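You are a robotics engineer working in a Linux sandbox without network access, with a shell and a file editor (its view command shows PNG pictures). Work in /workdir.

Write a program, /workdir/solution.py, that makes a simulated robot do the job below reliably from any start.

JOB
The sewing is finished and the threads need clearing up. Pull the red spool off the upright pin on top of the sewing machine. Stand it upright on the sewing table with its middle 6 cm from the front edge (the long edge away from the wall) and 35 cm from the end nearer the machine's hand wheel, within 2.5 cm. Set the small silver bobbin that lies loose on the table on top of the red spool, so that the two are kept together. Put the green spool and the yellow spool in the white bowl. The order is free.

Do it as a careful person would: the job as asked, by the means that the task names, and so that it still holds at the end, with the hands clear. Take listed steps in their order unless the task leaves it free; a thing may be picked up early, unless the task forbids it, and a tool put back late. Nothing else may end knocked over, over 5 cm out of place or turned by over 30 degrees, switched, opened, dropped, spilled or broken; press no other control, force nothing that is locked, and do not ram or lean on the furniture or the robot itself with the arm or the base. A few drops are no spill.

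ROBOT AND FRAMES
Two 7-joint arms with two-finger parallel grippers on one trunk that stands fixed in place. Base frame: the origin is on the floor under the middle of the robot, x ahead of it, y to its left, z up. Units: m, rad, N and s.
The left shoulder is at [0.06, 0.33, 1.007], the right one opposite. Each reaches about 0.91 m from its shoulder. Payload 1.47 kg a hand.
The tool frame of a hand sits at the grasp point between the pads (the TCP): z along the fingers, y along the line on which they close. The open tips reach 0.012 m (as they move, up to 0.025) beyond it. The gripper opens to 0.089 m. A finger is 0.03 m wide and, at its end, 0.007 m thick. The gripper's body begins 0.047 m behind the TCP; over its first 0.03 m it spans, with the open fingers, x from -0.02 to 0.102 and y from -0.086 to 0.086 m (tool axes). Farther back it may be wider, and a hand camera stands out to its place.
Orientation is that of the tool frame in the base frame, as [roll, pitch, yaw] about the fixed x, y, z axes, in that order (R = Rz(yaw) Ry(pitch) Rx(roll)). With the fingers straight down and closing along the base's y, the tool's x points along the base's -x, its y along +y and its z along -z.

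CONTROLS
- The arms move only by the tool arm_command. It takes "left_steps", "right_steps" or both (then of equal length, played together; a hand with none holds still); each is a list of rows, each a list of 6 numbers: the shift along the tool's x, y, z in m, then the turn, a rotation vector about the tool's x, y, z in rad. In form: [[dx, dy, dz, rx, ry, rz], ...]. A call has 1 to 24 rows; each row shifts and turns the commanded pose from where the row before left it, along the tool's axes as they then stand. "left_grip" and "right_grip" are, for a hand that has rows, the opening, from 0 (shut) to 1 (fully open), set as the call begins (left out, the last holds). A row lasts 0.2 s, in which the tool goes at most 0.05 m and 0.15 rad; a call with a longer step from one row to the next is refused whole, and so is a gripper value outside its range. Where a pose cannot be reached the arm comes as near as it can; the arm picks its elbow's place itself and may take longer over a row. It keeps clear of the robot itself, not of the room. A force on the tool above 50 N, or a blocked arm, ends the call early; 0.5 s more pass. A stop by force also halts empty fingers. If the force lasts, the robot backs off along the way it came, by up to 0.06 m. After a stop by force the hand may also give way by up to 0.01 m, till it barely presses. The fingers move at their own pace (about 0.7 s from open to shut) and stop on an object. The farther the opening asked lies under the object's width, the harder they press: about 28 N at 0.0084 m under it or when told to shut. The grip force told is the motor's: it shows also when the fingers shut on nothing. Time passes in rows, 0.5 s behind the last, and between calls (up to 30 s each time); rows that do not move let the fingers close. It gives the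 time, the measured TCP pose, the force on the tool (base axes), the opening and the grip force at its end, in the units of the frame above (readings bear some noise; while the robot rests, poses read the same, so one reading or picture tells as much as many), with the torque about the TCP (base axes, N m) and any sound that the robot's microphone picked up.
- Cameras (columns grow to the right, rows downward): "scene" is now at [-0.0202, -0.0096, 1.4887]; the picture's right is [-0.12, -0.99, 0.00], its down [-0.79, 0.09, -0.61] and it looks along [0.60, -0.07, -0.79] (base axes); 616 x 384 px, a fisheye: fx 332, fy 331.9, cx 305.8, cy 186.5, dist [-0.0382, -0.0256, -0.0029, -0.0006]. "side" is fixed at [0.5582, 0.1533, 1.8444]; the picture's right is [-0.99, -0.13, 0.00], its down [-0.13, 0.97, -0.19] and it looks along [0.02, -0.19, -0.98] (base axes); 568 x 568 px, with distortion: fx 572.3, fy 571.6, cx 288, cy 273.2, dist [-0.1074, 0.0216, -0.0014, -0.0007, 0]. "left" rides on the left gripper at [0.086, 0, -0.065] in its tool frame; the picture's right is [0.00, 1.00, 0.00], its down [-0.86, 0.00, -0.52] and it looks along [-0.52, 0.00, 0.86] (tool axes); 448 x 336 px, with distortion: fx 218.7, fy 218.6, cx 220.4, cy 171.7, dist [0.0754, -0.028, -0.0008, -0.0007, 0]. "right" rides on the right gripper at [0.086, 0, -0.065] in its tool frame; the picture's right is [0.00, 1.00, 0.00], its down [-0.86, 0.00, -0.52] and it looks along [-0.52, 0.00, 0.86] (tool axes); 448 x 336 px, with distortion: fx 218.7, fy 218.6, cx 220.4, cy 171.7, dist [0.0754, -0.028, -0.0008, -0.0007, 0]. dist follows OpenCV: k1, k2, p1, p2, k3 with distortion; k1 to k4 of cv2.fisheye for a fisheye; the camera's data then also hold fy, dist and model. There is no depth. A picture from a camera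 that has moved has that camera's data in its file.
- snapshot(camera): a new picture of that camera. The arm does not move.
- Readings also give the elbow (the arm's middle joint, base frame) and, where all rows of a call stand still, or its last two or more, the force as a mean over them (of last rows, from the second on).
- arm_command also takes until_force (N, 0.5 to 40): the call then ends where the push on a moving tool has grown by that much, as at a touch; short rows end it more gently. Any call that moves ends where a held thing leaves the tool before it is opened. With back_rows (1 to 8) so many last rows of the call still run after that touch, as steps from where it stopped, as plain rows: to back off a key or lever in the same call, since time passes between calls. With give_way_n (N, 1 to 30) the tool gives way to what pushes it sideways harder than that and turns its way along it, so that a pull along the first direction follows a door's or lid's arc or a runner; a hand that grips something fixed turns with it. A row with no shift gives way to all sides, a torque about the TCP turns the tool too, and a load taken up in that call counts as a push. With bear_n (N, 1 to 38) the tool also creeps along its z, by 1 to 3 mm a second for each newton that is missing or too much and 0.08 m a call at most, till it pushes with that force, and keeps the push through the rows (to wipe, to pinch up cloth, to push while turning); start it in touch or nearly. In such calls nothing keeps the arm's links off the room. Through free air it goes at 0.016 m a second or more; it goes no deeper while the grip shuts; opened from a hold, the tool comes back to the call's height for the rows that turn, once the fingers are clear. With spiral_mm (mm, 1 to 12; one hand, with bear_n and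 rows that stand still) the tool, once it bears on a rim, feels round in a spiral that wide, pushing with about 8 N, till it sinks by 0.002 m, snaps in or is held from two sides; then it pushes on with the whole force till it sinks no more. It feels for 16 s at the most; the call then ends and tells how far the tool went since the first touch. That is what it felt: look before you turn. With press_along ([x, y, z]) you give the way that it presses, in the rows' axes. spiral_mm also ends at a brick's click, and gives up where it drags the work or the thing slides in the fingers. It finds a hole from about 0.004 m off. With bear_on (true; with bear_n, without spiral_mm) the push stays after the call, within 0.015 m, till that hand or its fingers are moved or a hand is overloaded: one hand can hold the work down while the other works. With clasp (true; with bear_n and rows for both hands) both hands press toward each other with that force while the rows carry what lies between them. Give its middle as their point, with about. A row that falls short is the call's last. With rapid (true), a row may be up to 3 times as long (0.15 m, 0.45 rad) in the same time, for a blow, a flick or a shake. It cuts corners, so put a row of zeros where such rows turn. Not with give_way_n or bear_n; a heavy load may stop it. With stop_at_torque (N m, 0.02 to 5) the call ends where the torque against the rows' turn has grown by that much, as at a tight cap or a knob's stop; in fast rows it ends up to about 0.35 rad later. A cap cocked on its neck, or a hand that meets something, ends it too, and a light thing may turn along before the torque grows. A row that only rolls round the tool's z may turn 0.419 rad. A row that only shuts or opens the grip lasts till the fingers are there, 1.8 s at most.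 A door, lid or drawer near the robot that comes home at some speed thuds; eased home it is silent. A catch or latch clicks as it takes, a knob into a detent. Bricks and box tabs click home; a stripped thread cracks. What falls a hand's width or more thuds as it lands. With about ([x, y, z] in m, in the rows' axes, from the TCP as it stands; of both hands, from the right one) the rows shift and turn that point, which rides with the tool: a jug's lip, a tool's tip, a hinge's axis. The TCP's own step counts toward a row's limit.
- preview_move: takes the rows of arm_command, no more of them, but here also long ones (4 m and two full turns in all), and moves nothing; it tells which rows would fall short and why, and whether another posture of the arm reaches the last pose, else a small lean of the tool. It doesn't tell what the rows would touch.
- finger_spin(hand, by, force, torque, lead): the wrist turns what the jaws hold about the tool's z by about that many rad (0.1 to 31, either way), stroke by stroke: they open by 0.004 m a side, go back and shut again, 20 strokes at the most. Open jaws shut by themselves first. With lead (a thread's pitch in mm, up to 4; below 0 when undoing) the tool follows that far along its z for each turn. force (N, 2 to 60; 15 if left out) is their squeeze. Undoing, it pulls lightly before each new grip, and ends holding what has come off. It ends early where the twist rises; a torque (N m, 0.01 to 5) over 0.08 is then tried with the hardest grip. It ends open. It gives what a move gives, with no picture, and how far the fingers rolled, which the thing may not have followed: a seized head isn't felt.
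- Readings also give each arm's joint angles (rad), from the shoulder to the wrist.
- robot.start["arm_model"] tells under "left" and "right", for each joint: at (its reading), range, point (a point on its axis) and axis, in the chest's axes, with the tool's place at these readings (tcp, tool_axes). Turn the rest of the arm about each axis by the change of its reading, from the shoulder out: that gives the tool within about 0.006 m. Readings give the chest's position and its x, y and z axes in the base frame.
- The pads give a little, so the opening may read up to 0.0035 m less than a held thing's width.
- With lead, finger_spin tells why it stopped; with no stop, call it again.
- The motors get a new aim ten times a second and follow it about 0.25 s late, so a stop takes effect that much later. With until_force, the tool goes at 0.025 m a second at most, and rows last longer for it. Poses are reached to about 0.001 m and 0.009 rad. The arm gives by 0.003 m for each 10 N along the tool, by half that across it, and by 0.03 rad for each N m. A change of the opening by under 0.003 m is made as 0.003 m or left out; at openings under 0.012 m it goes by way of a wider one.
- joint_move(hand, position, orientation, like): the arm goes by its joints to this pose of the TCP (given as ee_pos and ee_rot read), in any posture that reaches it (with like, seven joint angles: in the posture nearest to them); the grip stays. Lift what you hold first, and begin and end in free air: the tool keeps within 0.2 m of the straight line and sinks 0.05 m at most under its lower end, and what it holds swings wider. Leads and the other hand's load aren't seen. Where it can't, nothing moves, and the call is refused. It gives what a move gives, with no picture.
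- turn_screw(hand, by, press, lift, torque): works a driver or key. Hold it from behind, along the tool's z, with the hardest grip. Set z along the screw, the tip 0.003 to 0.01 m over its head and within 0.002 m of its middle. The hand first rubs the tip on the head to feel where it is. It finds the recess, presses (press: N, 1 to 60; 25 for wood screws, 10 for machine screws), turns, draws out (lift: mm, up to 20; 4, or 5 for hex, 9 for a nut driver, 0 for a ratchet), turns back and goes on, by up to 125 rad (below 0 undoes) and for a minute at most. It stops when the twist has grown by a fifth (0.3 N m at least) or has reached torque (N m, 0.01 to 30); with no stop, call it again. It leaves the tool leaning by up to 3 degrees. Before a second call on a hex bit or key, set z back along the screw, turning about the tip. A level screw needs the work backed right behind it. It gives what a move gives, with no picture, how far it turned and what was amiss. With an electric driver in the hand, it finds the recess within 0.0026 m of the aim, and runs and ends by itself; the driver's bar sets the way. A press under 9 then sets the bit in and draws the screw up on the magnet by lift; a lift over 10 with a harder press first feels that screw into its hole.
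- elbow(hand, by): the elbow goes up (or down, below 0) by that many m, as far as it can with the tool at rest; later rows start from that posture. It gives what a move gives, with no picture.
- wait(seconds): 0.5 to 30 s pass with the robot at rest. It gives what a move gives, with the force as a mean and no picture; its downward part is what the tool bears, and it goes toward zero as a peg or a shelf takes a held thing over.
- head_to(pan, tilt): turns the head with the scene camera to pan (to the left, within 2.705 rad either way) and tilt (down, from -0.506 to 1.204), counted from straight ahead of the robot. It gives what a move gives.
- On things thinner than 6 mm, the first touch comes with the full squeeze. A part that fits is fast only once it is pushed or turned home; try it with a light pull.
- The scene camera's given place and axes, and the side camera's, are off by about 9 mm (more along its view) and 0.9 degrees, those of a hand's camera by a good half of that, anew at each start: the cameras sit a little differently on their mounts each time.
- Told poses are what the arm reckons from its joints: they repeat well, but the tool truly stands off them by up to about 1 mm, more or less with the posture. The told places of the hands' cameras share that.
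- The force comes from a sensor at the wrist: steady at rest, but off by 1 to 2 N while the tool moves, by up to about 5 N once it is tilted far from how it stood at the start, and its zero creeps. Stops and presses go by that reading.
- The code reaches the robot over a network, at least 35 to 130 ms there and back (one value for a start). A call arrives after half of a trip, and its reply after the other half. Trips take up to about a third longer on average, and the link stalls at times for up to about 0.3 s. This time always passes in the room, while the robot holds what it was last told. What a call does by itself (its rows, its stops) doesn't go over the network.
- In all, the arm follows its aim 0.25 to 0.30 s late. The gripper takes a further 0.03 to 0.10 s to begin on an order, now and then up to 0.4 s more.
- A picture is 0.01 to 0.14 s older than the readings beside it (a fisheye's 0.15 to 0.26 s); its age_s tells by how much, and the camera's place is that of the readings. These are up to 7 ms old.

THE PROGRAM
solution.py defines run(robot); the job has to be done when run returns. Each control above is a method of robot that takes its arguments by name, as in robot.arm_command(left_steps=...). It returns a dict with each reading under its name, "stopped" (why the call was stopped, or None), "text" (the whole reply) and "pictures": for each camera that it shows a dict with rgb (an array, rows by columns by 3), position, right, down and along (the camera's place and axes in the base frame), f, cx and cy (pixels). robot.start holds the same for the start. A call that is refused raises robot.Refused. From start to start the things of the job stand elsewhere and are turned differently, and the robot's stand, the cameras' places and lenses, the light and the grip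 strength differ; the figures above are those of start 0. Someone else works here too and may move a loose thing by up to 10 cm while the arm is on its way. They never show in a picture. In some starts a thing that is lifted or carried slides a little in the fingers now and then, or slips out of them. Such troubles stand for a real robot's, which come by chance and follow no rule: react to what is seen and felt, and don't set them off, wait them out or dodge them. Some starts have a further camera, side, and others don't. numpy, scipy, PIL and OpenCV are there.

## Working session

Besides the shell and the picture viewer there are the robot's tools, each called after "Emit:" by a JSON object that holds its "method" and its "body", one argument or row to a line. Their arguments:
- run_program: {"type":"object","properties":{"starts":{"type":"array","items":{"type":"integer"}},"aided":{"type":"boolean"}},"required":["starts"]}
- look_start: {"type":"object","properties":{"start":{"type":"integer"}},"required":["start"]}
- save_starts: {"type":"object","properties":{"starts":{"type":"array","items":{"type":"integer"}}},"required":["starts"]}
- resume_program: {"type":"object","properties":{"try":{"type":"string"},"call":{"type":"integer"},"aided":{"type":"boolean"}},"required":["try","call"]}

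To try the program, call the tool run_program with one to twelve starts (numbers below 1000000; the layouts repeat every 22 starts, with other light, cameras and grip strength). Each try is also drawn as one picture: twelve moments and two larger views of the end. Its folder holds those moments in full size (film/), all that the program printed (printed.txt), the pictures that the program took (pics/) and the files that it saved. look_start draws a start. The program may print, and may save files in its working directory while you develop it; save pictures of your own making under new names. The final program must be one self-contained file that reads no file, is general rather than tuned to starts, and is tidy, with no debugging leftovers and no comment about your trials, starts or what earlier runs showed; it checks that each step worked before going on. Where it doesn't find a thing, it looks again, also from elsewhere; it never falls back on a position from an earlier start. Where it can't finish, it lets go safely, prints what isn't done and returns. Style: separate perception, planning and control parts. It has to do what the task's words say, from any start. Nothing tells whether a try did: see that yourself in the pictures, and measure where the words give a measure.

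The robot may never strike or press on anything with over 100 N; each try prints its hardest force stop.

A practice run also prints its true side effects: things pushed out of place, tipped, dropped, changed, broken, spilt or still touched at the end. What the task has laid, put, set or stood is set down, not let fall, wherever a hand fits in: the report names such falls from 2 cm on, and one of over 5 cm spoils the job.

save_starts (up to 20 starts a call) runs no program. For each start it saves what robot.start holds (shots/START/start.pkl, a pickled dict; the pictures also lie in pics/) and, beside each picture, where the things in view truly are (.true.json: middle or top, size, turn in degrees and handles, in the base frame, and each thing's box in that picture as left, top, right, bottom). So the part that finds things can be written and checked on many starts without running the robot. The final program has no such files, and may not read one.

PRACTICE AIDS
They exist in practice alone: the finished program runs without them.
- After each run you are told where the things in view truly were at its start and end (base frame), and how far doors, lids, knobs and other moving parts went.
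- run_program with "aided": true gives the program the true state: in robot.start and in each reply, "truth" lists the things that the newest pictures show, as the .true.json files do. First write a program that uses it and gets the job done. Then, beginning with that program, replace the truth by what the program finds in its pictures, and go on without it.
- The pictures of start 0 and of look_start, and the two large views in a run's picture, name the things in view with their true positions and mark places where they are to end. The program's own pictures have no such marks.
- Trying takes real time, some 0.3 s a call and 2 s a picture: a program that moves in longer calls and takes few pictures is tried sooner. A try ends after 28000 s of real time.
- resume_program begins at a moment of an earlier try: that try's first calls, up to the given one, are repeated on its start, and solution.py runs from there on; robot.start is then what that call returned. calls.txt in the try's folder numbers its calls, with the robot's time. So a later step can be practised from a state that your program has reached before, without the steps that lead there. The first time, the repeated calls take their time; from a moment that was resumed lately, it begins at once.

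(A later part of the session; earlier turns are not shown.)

View /workdir/runs/031_start2226/film.png

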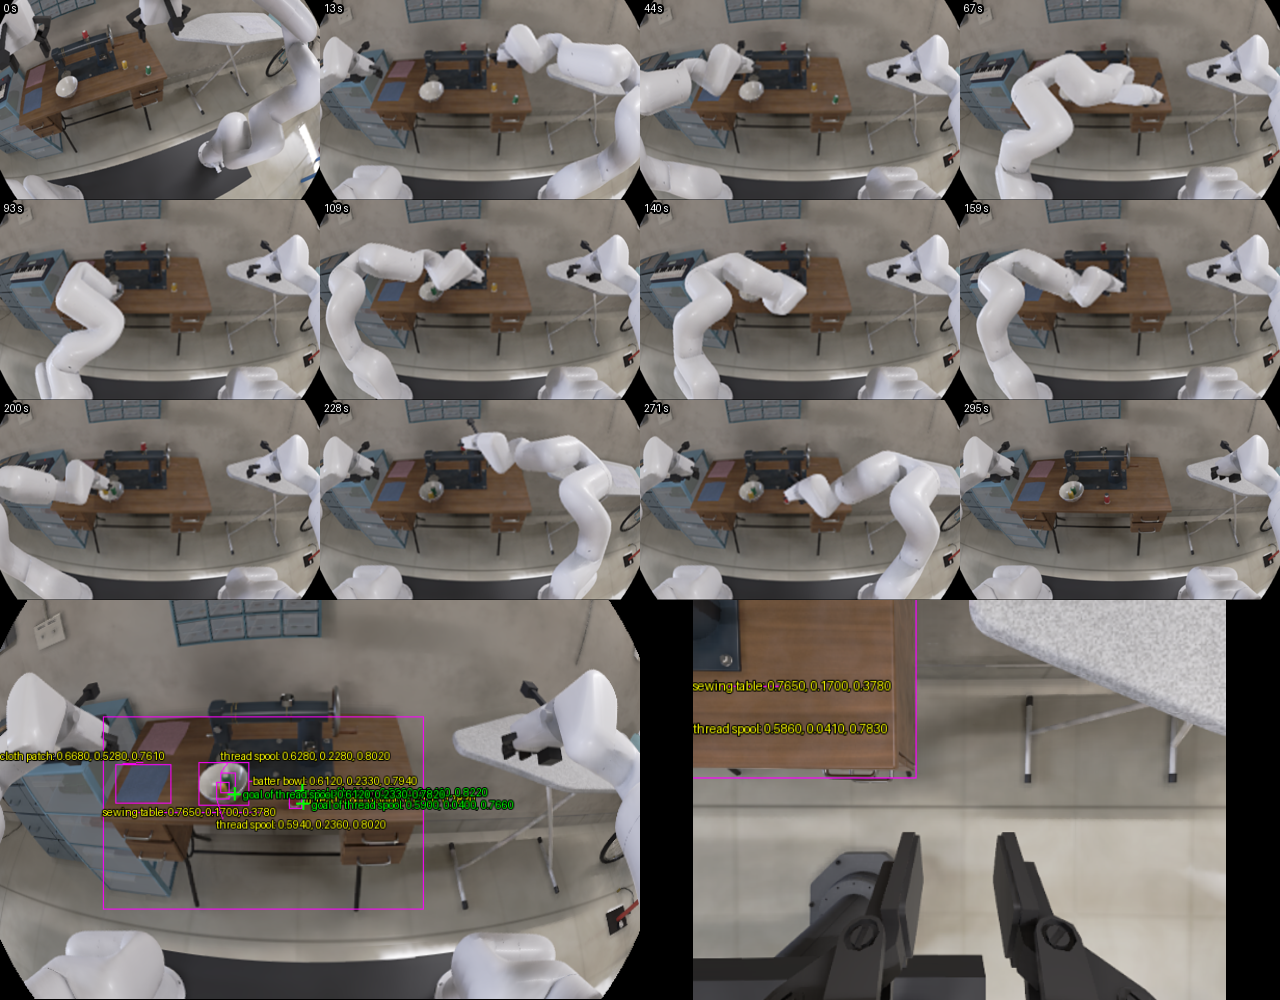

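Emit:
{"method": "run_program", "body": {
  "starts": [2233,2234,2235,2236,2237,2238,2239,2240,2241,2242,2243]
}}

```text
start 2233: the program ran to its end; ended at 226 s after 207 calls; force stops 0; side effects: none; picture: runs/032_start2233/film.png
truly, at the start (base frame, m): thread spool middle [0.765, 0.06, 0.991], turned 0.0 degrees; sewing table middle [0.765, 0.17, 0.378], turned -90.0 degrees; bobbin middle [0.706, -0.255, 0.766], turned 4.0 degrees; thread spool middle [0.618, 0.107, 0.783], turned 21.0 degrees; batter bowl middle [0.595, 0.283, 0.794], turned 16.0 degrees; thread spool middle [0.74, -0.172, 0.783], turned -1.0 degrees
truly, at the end (base frame, m): thread spool middle [0.585, 0.041, 0.783], turned 6.0 degrees; sewing table middle [0.765, 0.17, 0.378], turned -90.0 degrees; bobbin middle [0.585, 0.041, 0.813], turned 33.0 degrees; thread spool middle [0.613, 0.277, 0.802], turned 39.0 degrees; batter bowl middle [0.595, 0.283, 0.794], turned 16.0 degrees; thread spool middle [0.578, 0.279, 0.802], turned -10.0 degrees; cloth patch middle [0.668, 0.528, 0.761], its own corners [[0.587, 0.609, 0.761], [0.588, 0.451, 0.761], [0.745, 0.449, 0.763], [0.744, 0.607, 0.761]], 100% lying open; needle bar middle [0.765, 0.27, 0.826], slid to 0.0 (shut 0.0, open 0.021)
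truly, parts that move: top do key slides from 0 (shut) to 7 (open) mm: -0 at the start, -0 to -0 on the way, -0 at the end; sewing machine wheel turns from 0 (shut) to 360 (open) degrees: 0 at the start, 0 to 0 on the way, 0 at the end; upper right sewing drawer slides from 0 (shut) to 281 (open) mm: 0 at the start, 0 to 0 on the way, 0 at the end; bottom right notions cabinet drawer slides from 0 (shut) to 125 (open) mm: 0 at the start, 0 to 0 on the way, 0 at the end; third right notions cabinet drawer slides from 0 (shut) to 125 (open) mm: 0 at the start, 0 to 0 on the way, 0 at the end; bottom third notions cabinet drawer slides from 0 (shut) to 125 (open) mm: 0 at the start, 0 to 0 on the way, 0 at the end; second right notions cabinet drawer slides from 0 (shut) to 125 (open) mm: 0 at the start, 0 to 0 on the way, 0 at the end; lower right sewing drawer slides from 0 (shut) to 281 (open) mm: 0 at the start, 0 to 0 on the way, 0 at the end
Done.

start 2234: the program ran to its end; ended at 211 s after 184 calls; force stops 0; side effects: none; picture: runs/032_start2234/film.png
truly, at the start (base frame, m): thread spool middle [0.815, 0.01, 0.991], turned 0.0 degrees; sewing table middle [0.815, 0.12, 0.378], turned -90.0 degrees; bobbin middle [0.591, -0.171, 0.766], turned -97.0 degrees; thread spool middle [0.651, -0.164, 0.783], turned 124.0 degrees; batter bowl middle [0.637, 0.154, 0.794], turned -6.0 degrees; thread spool middle [0.648, -0.225, 0.783], turned -45.0 degrees
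truly, at the end (base frame, m): thread spool middle [0.633, -0.009, 0.783], turned 5.0 degrees; sewing table middle [0.815, 0.12, 0.378], turned -90.0 degrees; bobbin middle [0.632, -0.008, 0.813], turned -85.0 degrees; thread spool middle [0.624, 0.145, 0.802], turned 149.0 degrees; batter bowl middle [0.637, 0.154, 0.794], turned -6.0 degrees; thread spool middle [0.65, 0.167, 0.802], turned -60.0 degrees; top do key middle [0.734, 0.665, 0.915], slid to -0.0 (shut 0.0, open 0.007); cloth patch middle [0.718, 0.478, 0.761], its own corners [[0.637, 0.559, 0.761], [0.638, 0.401, 0.761], [0.795, 0.399, 0.763], [0.794, 0.557, 0.761]], 100% lying open
truly, parts that move: top do key slides from 0 (shut) to 7 (open) mm: -0 at the start, -0 to -0 on the way, -0 at the end; high si key slides from 0 (shut) to 7 (open) mm: -0 at the start, -0 to -0 on the way, -0 at the end; sewing machine wheel turns from 0 (shut) to 360 (open) degrees: 0 at the start, 0 to 0 on the way, 0 at the end; upper right sewing drawer slides from 0 (shut) to 281 (open) mm: 0 at the start, 0 to 0 on the way, 0 at the end; bottom right notions cabinet drawer slides from 0 (shut) to 125 (open) mm: 0 at the start, 0 to 0 on the way, 0 at the end; third right notions cabinet drawer slides from 0 (shut) to 125 (open) mm: 0 at the start, 0 to 0 on the way, 0 at the end; bottom third notions cabinet drawer slides from 0 (shut) to 125 (open) mm: 0 at the start, 0 to 0 on the way, 0 at the end; lower right sewing drawer slides from 0 (shut) to 281 (open) mm: 0 at the start, 0 to 0 on the way, 0 at the end
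Done.

start 2235: the program ran to its end; ended at 189 s after 170 calls; force stops 0; side effects: none; picture: runs/032_start2235/film.png
truly, at the start (base frame, m): thread spool middle [0.815, 0.06, 0.991], turned 0.0 degrees; sewing table middle [0.815, 0.17, 0.378], turned -90.0 degrees; bobbin middle [0.607, -0.105, 0.766], turned 6.0 degrees; thread spool middle [0.687, -0.066, 0.783], turned 16.0 degrees; batter bowl middle [0.653, 0.157, 0.794], turned -22.0 degrees; thread spool middle [0.739, -0.215, 0.783], turned 142.0 degrees
truly, at the end (base frame, m): thread spool middle [0.635, 0.04, 0.783], turned 6.0 degrees; sewing table middle [0.815, 0.17, 0.378], turned -90.0 degrees; bobbin middle [0.635, 0.038, 0.813], turned 17.0 degrees; thread spool middle [0.669, 0.165, 0.802], turned 32.0 degrees; batter bowl middle [0.653, 0.157, 0.794], turned -22.0 degrees; thread spool middle [0.641, 0.143, 0.802], turned 171.0 degrees
truly, parts that move: sewing machine wheel turns from 0 (shut) to 360 (open) degrees: 0 at the start, 0 to 0 on the way, 0 at the end; upper right sewing drawer slides from 0 (shut) to 281 (open) mm: 0 at the start, 0 to 0 on the way, 0 at the end; bottom right notions cabinet drawer slides from 0 (shut) to 125 (open) mm: 0 at the start, 0 to 0 on the way, 0 at the end; third right notions cabinet drawer slides from 0 (shut) to 125 (open) mm: 0 at the start, 0 to 0 on the way, 0 at the end; bottom third notions cabinet drawer slides from 0 (shut) to 125 (open) mm: 0 at the start, 0 to 0 on the way, 0 at the end; lower right sewing drawer slides from 0 (shut) to 281 (open) mm: 0 at the start, 0 to 0 on the way, 0 at the end; presser foot lever slides from 0 (shut) to 20 (open) mm: 0 at the start, 0 to 0 on the way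, 0 at the end; needle bar slides from 0 (shut) to 21 (open) mm: 0 at the start, 0 to 0 on the way, 0 at the end
Done.

start 2236: the program ran to its end; ended at 193 s after 173 calls; force stops 0; side effects: none; picture: runs/032_start2236/film.png
truly, at the start (base frame, m): thread spool middle [0.815, 0.06, 0.991], turned 0.0 degrees; sewing table middle [0.815, 0.17, 0.378], turned -90.0 degrees; bobbin middle [0.772, -0.286, 0.766], turned -47.0 degrees; thread spool middle [0.617, -0.082, 0.783], turned -23.0 degrees; batter bowl middle [0.672, 0.143, 0.794], turned 83.0 degrees; thread spool middle [0.7, -0.233, 0.783], turned 73.0 degrees
truly, at the end (base frame, m): thread spool middle [0.636, 0.039, 0.783], turned 21.0 degrees; sewing table middle [0.815, 0.17, 0.378], turned -90.0 degrees; bobbin middle [0.637, 0.04, 0.813], turned -13.0 degrees; thread spool middle [0.684, 0.154, 0.802], turned -8.0 degrees; batter bowl middle [0.672, 0.143, 0.794], turned 83.0 degrees; thread spool middle [0.657, 0.132, 0.802], turned 102.0 degrees
truly, parts that move: sewing machine wheel turns from 0 (shut) to 360 (open) degrees: 0 at the start, 0 to 0 on the way, 0 at the end; upper right sewing drawer slides from 0 (shut) to 281 (open) mm: 0 at the start, 0 to 0 on the way, 0 at the end; bottom right notions cabinet drawer slides from 0 (shut) to 125 (open) mm: 0 at the start, 0 to 0 on the way, 0 at the end; third right notions cabinet drawer slides from 0 (shut) to 125 (open) mm: 0 at the start, 0 to 0 on the way, 0 at the end; bottom third notions cabinet drawer slides from 0 (shut) to 125 (open) mm: 0 at the start, 0 to 0 on the way, 0 at the end; lower right sewing drawer slides from 0 (shut) to 281 (open) mm: 0 at the start, 0 to 0 on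 the way, 0 at the end; presser foot lever slides from 0 (shut) to 20 (open) mm: 0 at the start, 0 to 0 on the way, 0 at the end; needle bar slides from 0 (shut) to 21 (open) mm: 0 at the start, 0 to 0 on the way, 0 at the end
Done.

start 2237: the program ran to its end; ended at 214 s after 185 calls; force stops 0; side effects: none; picture: runs/032_start2237/film.png
truly, at the start (base frame, m): thread spool middle [0.765, 0.06, 0.991], turned 0.0 degrees; sewing table middle [0.765, 0.17, 0.378], turned -90.0 degrees; bobbin middle [0.658, -0.192, 0.766], turned 19.0 degrees; thread spool middle [0.59, -0.206, 0.783], turned -109.0 degrees; batter bowl middle [0.594, 0.151, 0.794], turned -17.0 degrees; thread spool middle [0.566, -0.297, 0.783], turned 79.0 degrees
truly, at the end (base frame, m): thread spool middle [0.586, 0.042, 0.783], turned 37.0 degrees; sewing table middle [0.765, 0.17, 0.378], turned -90.0 degrees; bobbin middle [0.586, 0.042, 0.813], turned 61.0 degrees; thread spool middle [0.582, 0.14, 0.802], turned -80.0 degrees; batter bowl middle [0.594, 0.151, 0.794], turned -17.0 degrees; thread spool middle [0.607, 0.163, 0.802], turned 106.0 degrees; cloth patch middle [0.668, 0.528, 0.761], its own corners [[0.587, 0.609, 0.761], [0.588, 0.451, 0.761], [0.745, 0.449, 0.763], [0.744, 0.607, 0.761]], 100% lying open; top do key middle [0.684, 0.715, 0.915], slid to -0.0 (shut 0.0, open 0.007); high si key middle [0.684, 0.74, 0.915], slid to -0.0 (shut 0.0, open 0.007)
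truly, parts that move: top do key slides from 0 (shut) to 7 (open) mm: -0 at the start, -0 to -0 on the way, -0 at the end; high si key slides from 0 (shut) to 7 (open) mm: -0 at the start, -0 to -0 on the way, -0 at the end; sewing machine wheel turns from 0 (shut) to 360 (open) degrees: 0 at the start, 0 to 0 on the way, 0 at the end; upper right sewing drawer slides from 0 (shut) to 281 (open) mm: 0 at the start, 0 to 0 on the way, 0 at the end; bottom right notions cabinet drawer slides from 0 (shut) to 125 (open) mm: 0 at the start, 0 to 0 on the way, 0 at the end; third right notions cabinet drawer slides from 0 (shut) to 125 (open) mm: 0 at the start, 0 to 0 on the way, 0 at the end; bottom third notions cabinet drawer slides from 0 (shut) to 125 (open) mm: 0 at the start, 0 to 0 on the way, 0 at the end; lower right sewing drawer slides from 0 (shut) to 281 (open) mm: 0 at the start, 0 to 0 on the way, 0 at the end
Done.

start 2238: the program ran to its end; ended at 270 s after 252 calls; force stops 0; side effects: none; picture: runs/032_start2238/film.png
truly, at the start (base frame, m): thread spool middle [0.765, 0.01, 0.991], turned 0.0 degrees; sewing table middle [0.765, 0.12, 0.378], turned -90.0 degrees; bobbin middle [0.629, -0.035, 0.766], turned -168.0 degrees; thread spool middle [0.745, -0.141, 0.783], turned -82.0 degrees; batter bowl middle [0.618, 0.289, 0.794], turned 77.0 degrees; thread spool middle [0.792, -0.332, 0.783], turned 162.0 degrees
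truly, at the end (base frame, m): thread spool middle [0.584, -0.01, 0.783], turned 6.0 degrees; sewing table middle [0.765, 0.12, 0.378], turned -90.0 degrees; bobbin middle [0.584, -0.01, 0.813], turned -129.0 degrees; thread spool middle [0.634, 0.284, 0.802], turned -83.0 degrees; batter bowl middle [0.618, 0.289, 0.794], turned 77.0 degrees; thread spool middle [0.614, 0.303, 0.794], turned 126.0 degrees; top do key middle [0.684, 0.665, 0.915], slid to -0.0 (shut 0.0, open 0.007); cloth patch middle [0.668, 0.478, 0.761], its own corners [[0.587, 0.559, 0.761], [0.588, 0.401, 0.761], [0.745, 0.399, 0.763], [0.744, 0.557, 0.761]], 100% lying open; high si key middle [0.684, 0.69, 0.915], slid to -0.0 (shut 0.0, open 0.007)
truly, parts that move: top do key slides from 0 (shut) to 7 (open) mm: -0 at the start, -0 to -0 on the way, -0 at the end; high si key slides from 0 (shut) to 7 (open) mm: -0 at the start, -0 to -0 on the way, -0 at the end; high la key slides from 0 (shut) to 7 (open) mm: -0 at the start, -0 to -0 on the way, -0 at the end; high sol key slides from 0 (shut) to 7 (open) mm: -0 at the start, -0 to -0 on the way, -0 at the end; sewing machine wheel turns from 0 (shut) to 360 (open) degrees: 0 at the start, 0 to 0 on the way, 0 at the end; upper right sewing drawer slides from 0 (shut) to 281 (open) mm: 0 at the start, 0 to 0 on the way, 0 at the end; bottom right notions cabinet drawer slides from 0 (shut) to 125 (open) mm: 0 at the start, 0 to 0 on the way, 0 at the end; third right notions cabinet drawer slides from 0 (shut) to 125 (open) mm: 0 at the start, 0 to 0 on the way, 0 at the end
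Starting over: the right arm cannot reach that far.
Done.

start 2239: the program ran to its end; ended at 209 s after 185 calls; force stops 0; side effects: none; picture: runs/032_start2239/film.png
truly, at the start (base frame, m): thread spool middle [0.815, 0.06, 0.991], turned 0.0 degrees; sewing table middle [0.815, 0.17, 0.378], turned -90.0 degrees; bobbin middle [0.588, -0.177, 0.766], turned 177.0 degrees; thread spool middle [0.607, -0.228, 0.783], turned 95.0 degrees; batter bowl middle [0.633, 0.163, 0.794], turned -88.0 degrees; thread spool middle [0.783, -0.114, 0.783], turned 174.0 degrees
truly, at the end (base frame, m): thread spool middle [0.636, 0.04, 0.783], turned 7.0 degrees; sewing table middle [0.815, 0.17, 0.378], turned -90.0 degrees; bobbin middle [0.634, 0.042, 0.813], turned -166.0 degrees; thread spool middle [0.645, 0.177, 0.802], turned 136.0 degrees; batter bowl middle [0.633, 0.163, 0.794], turned -88.0 degrees; thread spool middle [0.62, 0.151, 0.804], turned -162.0 degrees
truly, parts that move: sewing machine wheel turns from 0 (shut) to 360 (open) degrees: 0 at the start, 0 to 0 on the way, 0 at the end; upper right sewing drawer slides from 0 (shut) to 281 (open) mm: 0 at the start, 0 to 0 on the way, 0 at the end; bottom right notions cabinet drawer slides from 0 (shut) to 125 (open) mm: 0 at the start, 0 to 0 on the way, 0 at the end; third right notions cabinet drawer slides from 0 (shut) to 125 (open) mm: 0 at the start, 0 to 0 on the way, 0 at the end; bottom third notions cabinet drawer slides from 0 (shut) to 125 (open) mm: 0 at the start, 0 to 0 on the way, 0 at the end; lower right sewing drawer slides from 0 (shut) to 281 (open) mm: 0 at the start, 0 to 0 on the way, 0 at the end; presser foot lever slides from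 0 (shut) to 20 (open) mm: 0 at the start, 0 to 0 on the way, 0 at the end; needle bar slides from 0 (shut) to 21 (open) mm: 0 at the start, 0 to 0 on the way, 0 at the end
Done.

start 2240: the program ran to its end; ended at 197 s after 183 calls; force stops 0; side effects: none; picture: runs/032_start2240/film.png
truly, at the start (base frame, m): thread spool middle [0.815, 0.06, 0.991], turned 0.0 degrees; sewing table middle [0.815, 0.17, 0.378], turned -90.0 degrees; bobbin middle [0.708, -0.28, 0.766], turned 170.0 degrees; thread spool middle [0.8, -0.119, 0.783], turned -102.0 degrees; batter bowl middle [0.664, 0.223, 0.794], turned -174.0 degrees; thread spool middle [0.823, -0.266, 0.783], turned -60.0 degrees
truly, at the end (base frame, m): thread spool middle [0.637, 0.04, 0.783], turned 6.0 degrees; sewing table middle [0.815, 0.17, 0.378], turned -90.0 degrees; bobbin middle [0.636, 0.039, 0.813], turned -162.0 degrees; thread spool middle [0.677, 0.234, 0.803], turned -76.0 degrees; batter bowl middle [0.664, 0.223, 0.794], turned -174.0 degrees; thread spool middle [0.652, 0.211, 0.802], turned -23.0 degrees
truly, parts that move: sewing machine wheel turns from 0 (shut) to 360 (open) degrees: 0 at the start, 0 to 0 on the way, 0 at the end; upper right sewing drawer slides from 0 (shut) to 281 (open) mm: 0 at the start, 0 to 0 on the way, 0 at the end; bottom right notions cabinet drawer slides from 0 (shut) to 125 (open) mm: 0 at the start, 0 to 0 on the way, 0 at the end; third right notions cabinet drawer slides from 0 (shut) to 125 (open) mm: 0 at the start, 0 to 0 on the way, 0 at the end; bottom third notions cabinet drawer slides from 0 (shut) to 125 (open) mm: 0 at the start, 0 to 0 on the way, 0 at the end; lower right sewing drawer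 slides from 0 (shut) to 281 (open) mm: 0 at the start, 0 to 0 on the way, 0 at the end; presser foot lever slides from 0 (shut) to 20 (open) mm: 0 at the start, 0 to 0 on the way, 0 at the end; needle bar slides from 0 (shut) to 21 (open) mm: 0 at the start, 0 to 0 on the way, 0 at the end
Done.

start 2241: the program ran to its end; ended at 209 s after 198 calls; force stops 0; side effects: none; picture: runs/032_start2241/film.png
truly, at the start (base frame, m): thread spool middle [0.815, 0.01, 0.991], turned 0.0 degrees; sewing table middle [0.815, 0.12, 0.378], turned -90.0 degrees; bobbin middle [0.732, -0.317, 0.766], turned 43.0 degrees; thread spool middle [0.701, -0.034, 0.783], turned 2.0 degrees; batter bowl middle [0.648, 0.23, 0.794], turned 165.0 degrees; thread spool middle [0.699, -0.155, 0.783], turned -151.0 degrees
truly, at the end (base frame, m): thread spool middle [0.634, -0.011, 0.783], turned 6.0 degrees; sewing table middle [0.815, 0.12, 0.378], turned -90.0 degrees; bobbin middle [0.634, -0.011, 0.813], turned 71.0 degrees; thread spool middle [0.638, 0.22, 0.802], turned 20.0 degrees; batter bowl middle [0.649, 0.23, 0.794], turned 166.0 degrees; thread spool middle [0.661, 0.242, 0.804], turned -176.0 degrees; top do key middle [0.734, 0.665, 0.915], slid to -0.0 (shut 0.0, open 0.007); cloth patch middle [0.718, 0.478, 0.761], its own corners [[0.637, 0.559, 0.761], [0.638, 0.401, 0.761], [0.795, 0.399, 0.763], [0.794, 0.557, 0.761]], 100% lying open; high si key middle [0.734, 0.69, 0.915], slid to -0.0 (shut 0.0, open 0.007)
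truly, parts that move: top do key slides from 0 (shut) to 7 (open) mm: -0 at the start, -0 to -0 on the way, -0 at the end; high si key slides from 0 (shut) to 7 (open) mm: -0 at the start, -0 to -0 on the way, -0 at the end; sewing machine wheel turns from 0 (shut) to 360 (open) degrees: 0 at the start, 0 to 0 on the way, 0 at the end; upper right sewing drawer slides from 0 (shut) to 281 (open) mm: 0 at the start, 0 to 0 on the way, 0 at the end; bottom right notions cabinet drawer slides from 0 (shut) to 125 (open) mm: 0 at the start, 0 to 0 on the way, 0 at the end; third right notions cabinet drawer slides from 0 (shut) to 125 (open) mm: 0 at the start, 0 to 0 on the way, 0 at the end; bottom third notions cabinet drawer slides from 0 (shut) to 125 (open) mm: 0 at the start, 0 to 0 on the way, 0 at the end; lower right sewing drawer slides from 0 (shut) to 281 (open) mm: 0 at the start, 0 to 0 on the way, 0 at the end
Done.

start 2242: the program ran to its end; ended at 295 s after 269 calls; force stops 0; side effects: spool on the floor; picture: runs/032_start2242/film.png
truly, at the start (base frame, m): thread spool middle [0.765, 0.06, 0.991], turned 0.0 degrees; sewing table middle [0.765, 0.17, 0.378], turned -90.0 degrees; bobbin middle [0.79, -0.237, 0.766], turned 4.0 degrees; thread spool middle [0.668, -0.103, 0.783], turned -88.0 degrees; batter bowl middle [0.591, 0.261, 0.794], turned -46.0 degrees; thread spool middle [0.705, -0.263, 0.783], turned -16.0 degrees
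truly, at the end (base frame, m): thread spool middle [0.587, 0.043, 0.783], turned 6.0 degrees; sewing table middle [0.765, 0.17, 0.378], turned -90.0 degrees; bobbin middle [0.588, 0.042, 0.813], turned 30.0 degrees; thread spool middle [0.603, 0.273, 0.802], turned -61.0 degrees; batter bowl middle [0.591, 0.261, 0.794], turned -46.0 degrees; thread spool middle [0.325, -0.04, 0.023], turned -178.0 degrees; cloth patch middle [0.668, 0.528, 0.761], its own corners [[0.587, 0.609, 0.761], [0.588, 0.451, 0.761], [0.745, 0.449, 0.763], [0.744, 0.607, 0.761]], 100% lying open; needle bar middle [0.765, 0.27, 0.826], slid to 0.0 (shut 0.0, open 0.021)
truly, parts that move: top do key slides from 0 (shut) to 7 (open) mm: -0 at the start, -0 to -0 on the way, -0 at the end; sewing machine wheel turns from 0 (shut) to 360 (open) degrees: 0 at the start, 0 to 0 on the way, 0 at the end; upper right sewing drawer slides from 0 (shut) to 281 (open) mm: 0 at the start, 0 to 0 on the way, 0 at the end; bottom right notions cabinet drawer slides from 0 (shut) to 125 (open) mm: 0 at the start, 0 to 0 on the way, 0 at the end; third right notions cabinet drawer slides from 0 (shut) to 125 (open) mm: 0 at the start, 0 to 0 on the way, 0 at the end; bottom third notions cabinet drawer slides from 0 (shut) to 125 (open) mm: 0 at the start, 0 to 0 on the way, 0 at the end; lower right sewing drawer slides from 0 (shut) to 281 (open) mm: 0 at the start, 0 to 0 on the way, 0 at the end; presser foot lever slides from 0 (shut) to 20 (open) mm: 0 at the start, 0 to 0 on the way, 0 at the end
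Starting over: the load slipped out of the right hand.
Not done: the yellow spool in the bowl.

start 2243: the program ran to its end; ended at 185 s after 181 calls; force stops 0; side effects: none; picture: runs/032_start2243/film.png
truly, at the start (base frame, m): thread spool middle [0.765, 0.01, 0.991], turned 0.0 degrees; sewing table middle [0.765, 0.12, 0.378], turned -90.0 degrees; bobbin middle [0.739, -0.255, 0.766], turned -119.0 degrees; thread spool middle [0.637, -0.092, 0.783], turned -15.0 degrees; batter bowl middle [0.596, 0.12, 0.794], turned -110.0 degrees; thread spool middle [0.689, -0.278, 0.783], turned -111.0 degrees
truly, at the end (base frame, m): thread spool middle [0.586, -0.011, 0.783], turned 6.0 degrees; sewing table middle [0.765, 0.12, 0.378], turned -90.0 degrees; bobbin middle [0.586, -0.011, 0.813], turned -94.0 degrees; thread spool middle [0.609, 0.132, 0.802], turned 3.0 degrees; batter bowl middle [0.596, 0.12, 0.794], turned -110.0 degrees; thread spool middle [0.583, 0.108, 0.802], turned -82.0 degrees; top do key middle [0.684, 0.665, 0.915], slid to -0.0 (shut 0.0, open 0.007); cloth patch middle [0.668, 0.478, 0.761], its own corners [[0.587, 0.559, 0.761], [0.588, 0.401, 0.761], [0.745, 0.399, 0.763], [0.744, 0.557, 0.761]], 100% lying open; high si key middle [0.684, 0.69, 0.915], slid to -0.0 (shut 0.0, open 0.007)
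truly, parts that move: top do key slides from 0 (shut) to 7 (open) mm: -0 at the start, -0 to -0 on the way, -0 at the end; high si key slides from 0 (shut) to 7 (open) mm: -0 at the start, -0 to -0 on the way, -0 at the end; high la key slides from 0 (shut) to 7 (open) mm: -0 at the start, -0 to -0 on the way, -0 at the end; high sol key slides from 0 (shut) to 7 (open) mm: -0 at the start, -0 to -0 on the way, -0 at the end; sewing machine wheel turns from 0 (shut) to 360 (open) degrees: 0 at the start, 0 to 0 on the way, 0 at the end; upper right sewing drawer slides from 0 (shut) to 281 (open) mm: 0 at the start, 0 to 0 on the way, 0 at the end; bottom right notions cabinet drawer slides from 0 (shut) to 125 (open) mm: 0 at the start, 0 to 0 on the way, 0 at the end; third right notions cabinet drawer slides from 0 (shut) to 125 (open) mm: 0 at the start, 0 to 0 on the way, 0 at the end
Done.
```

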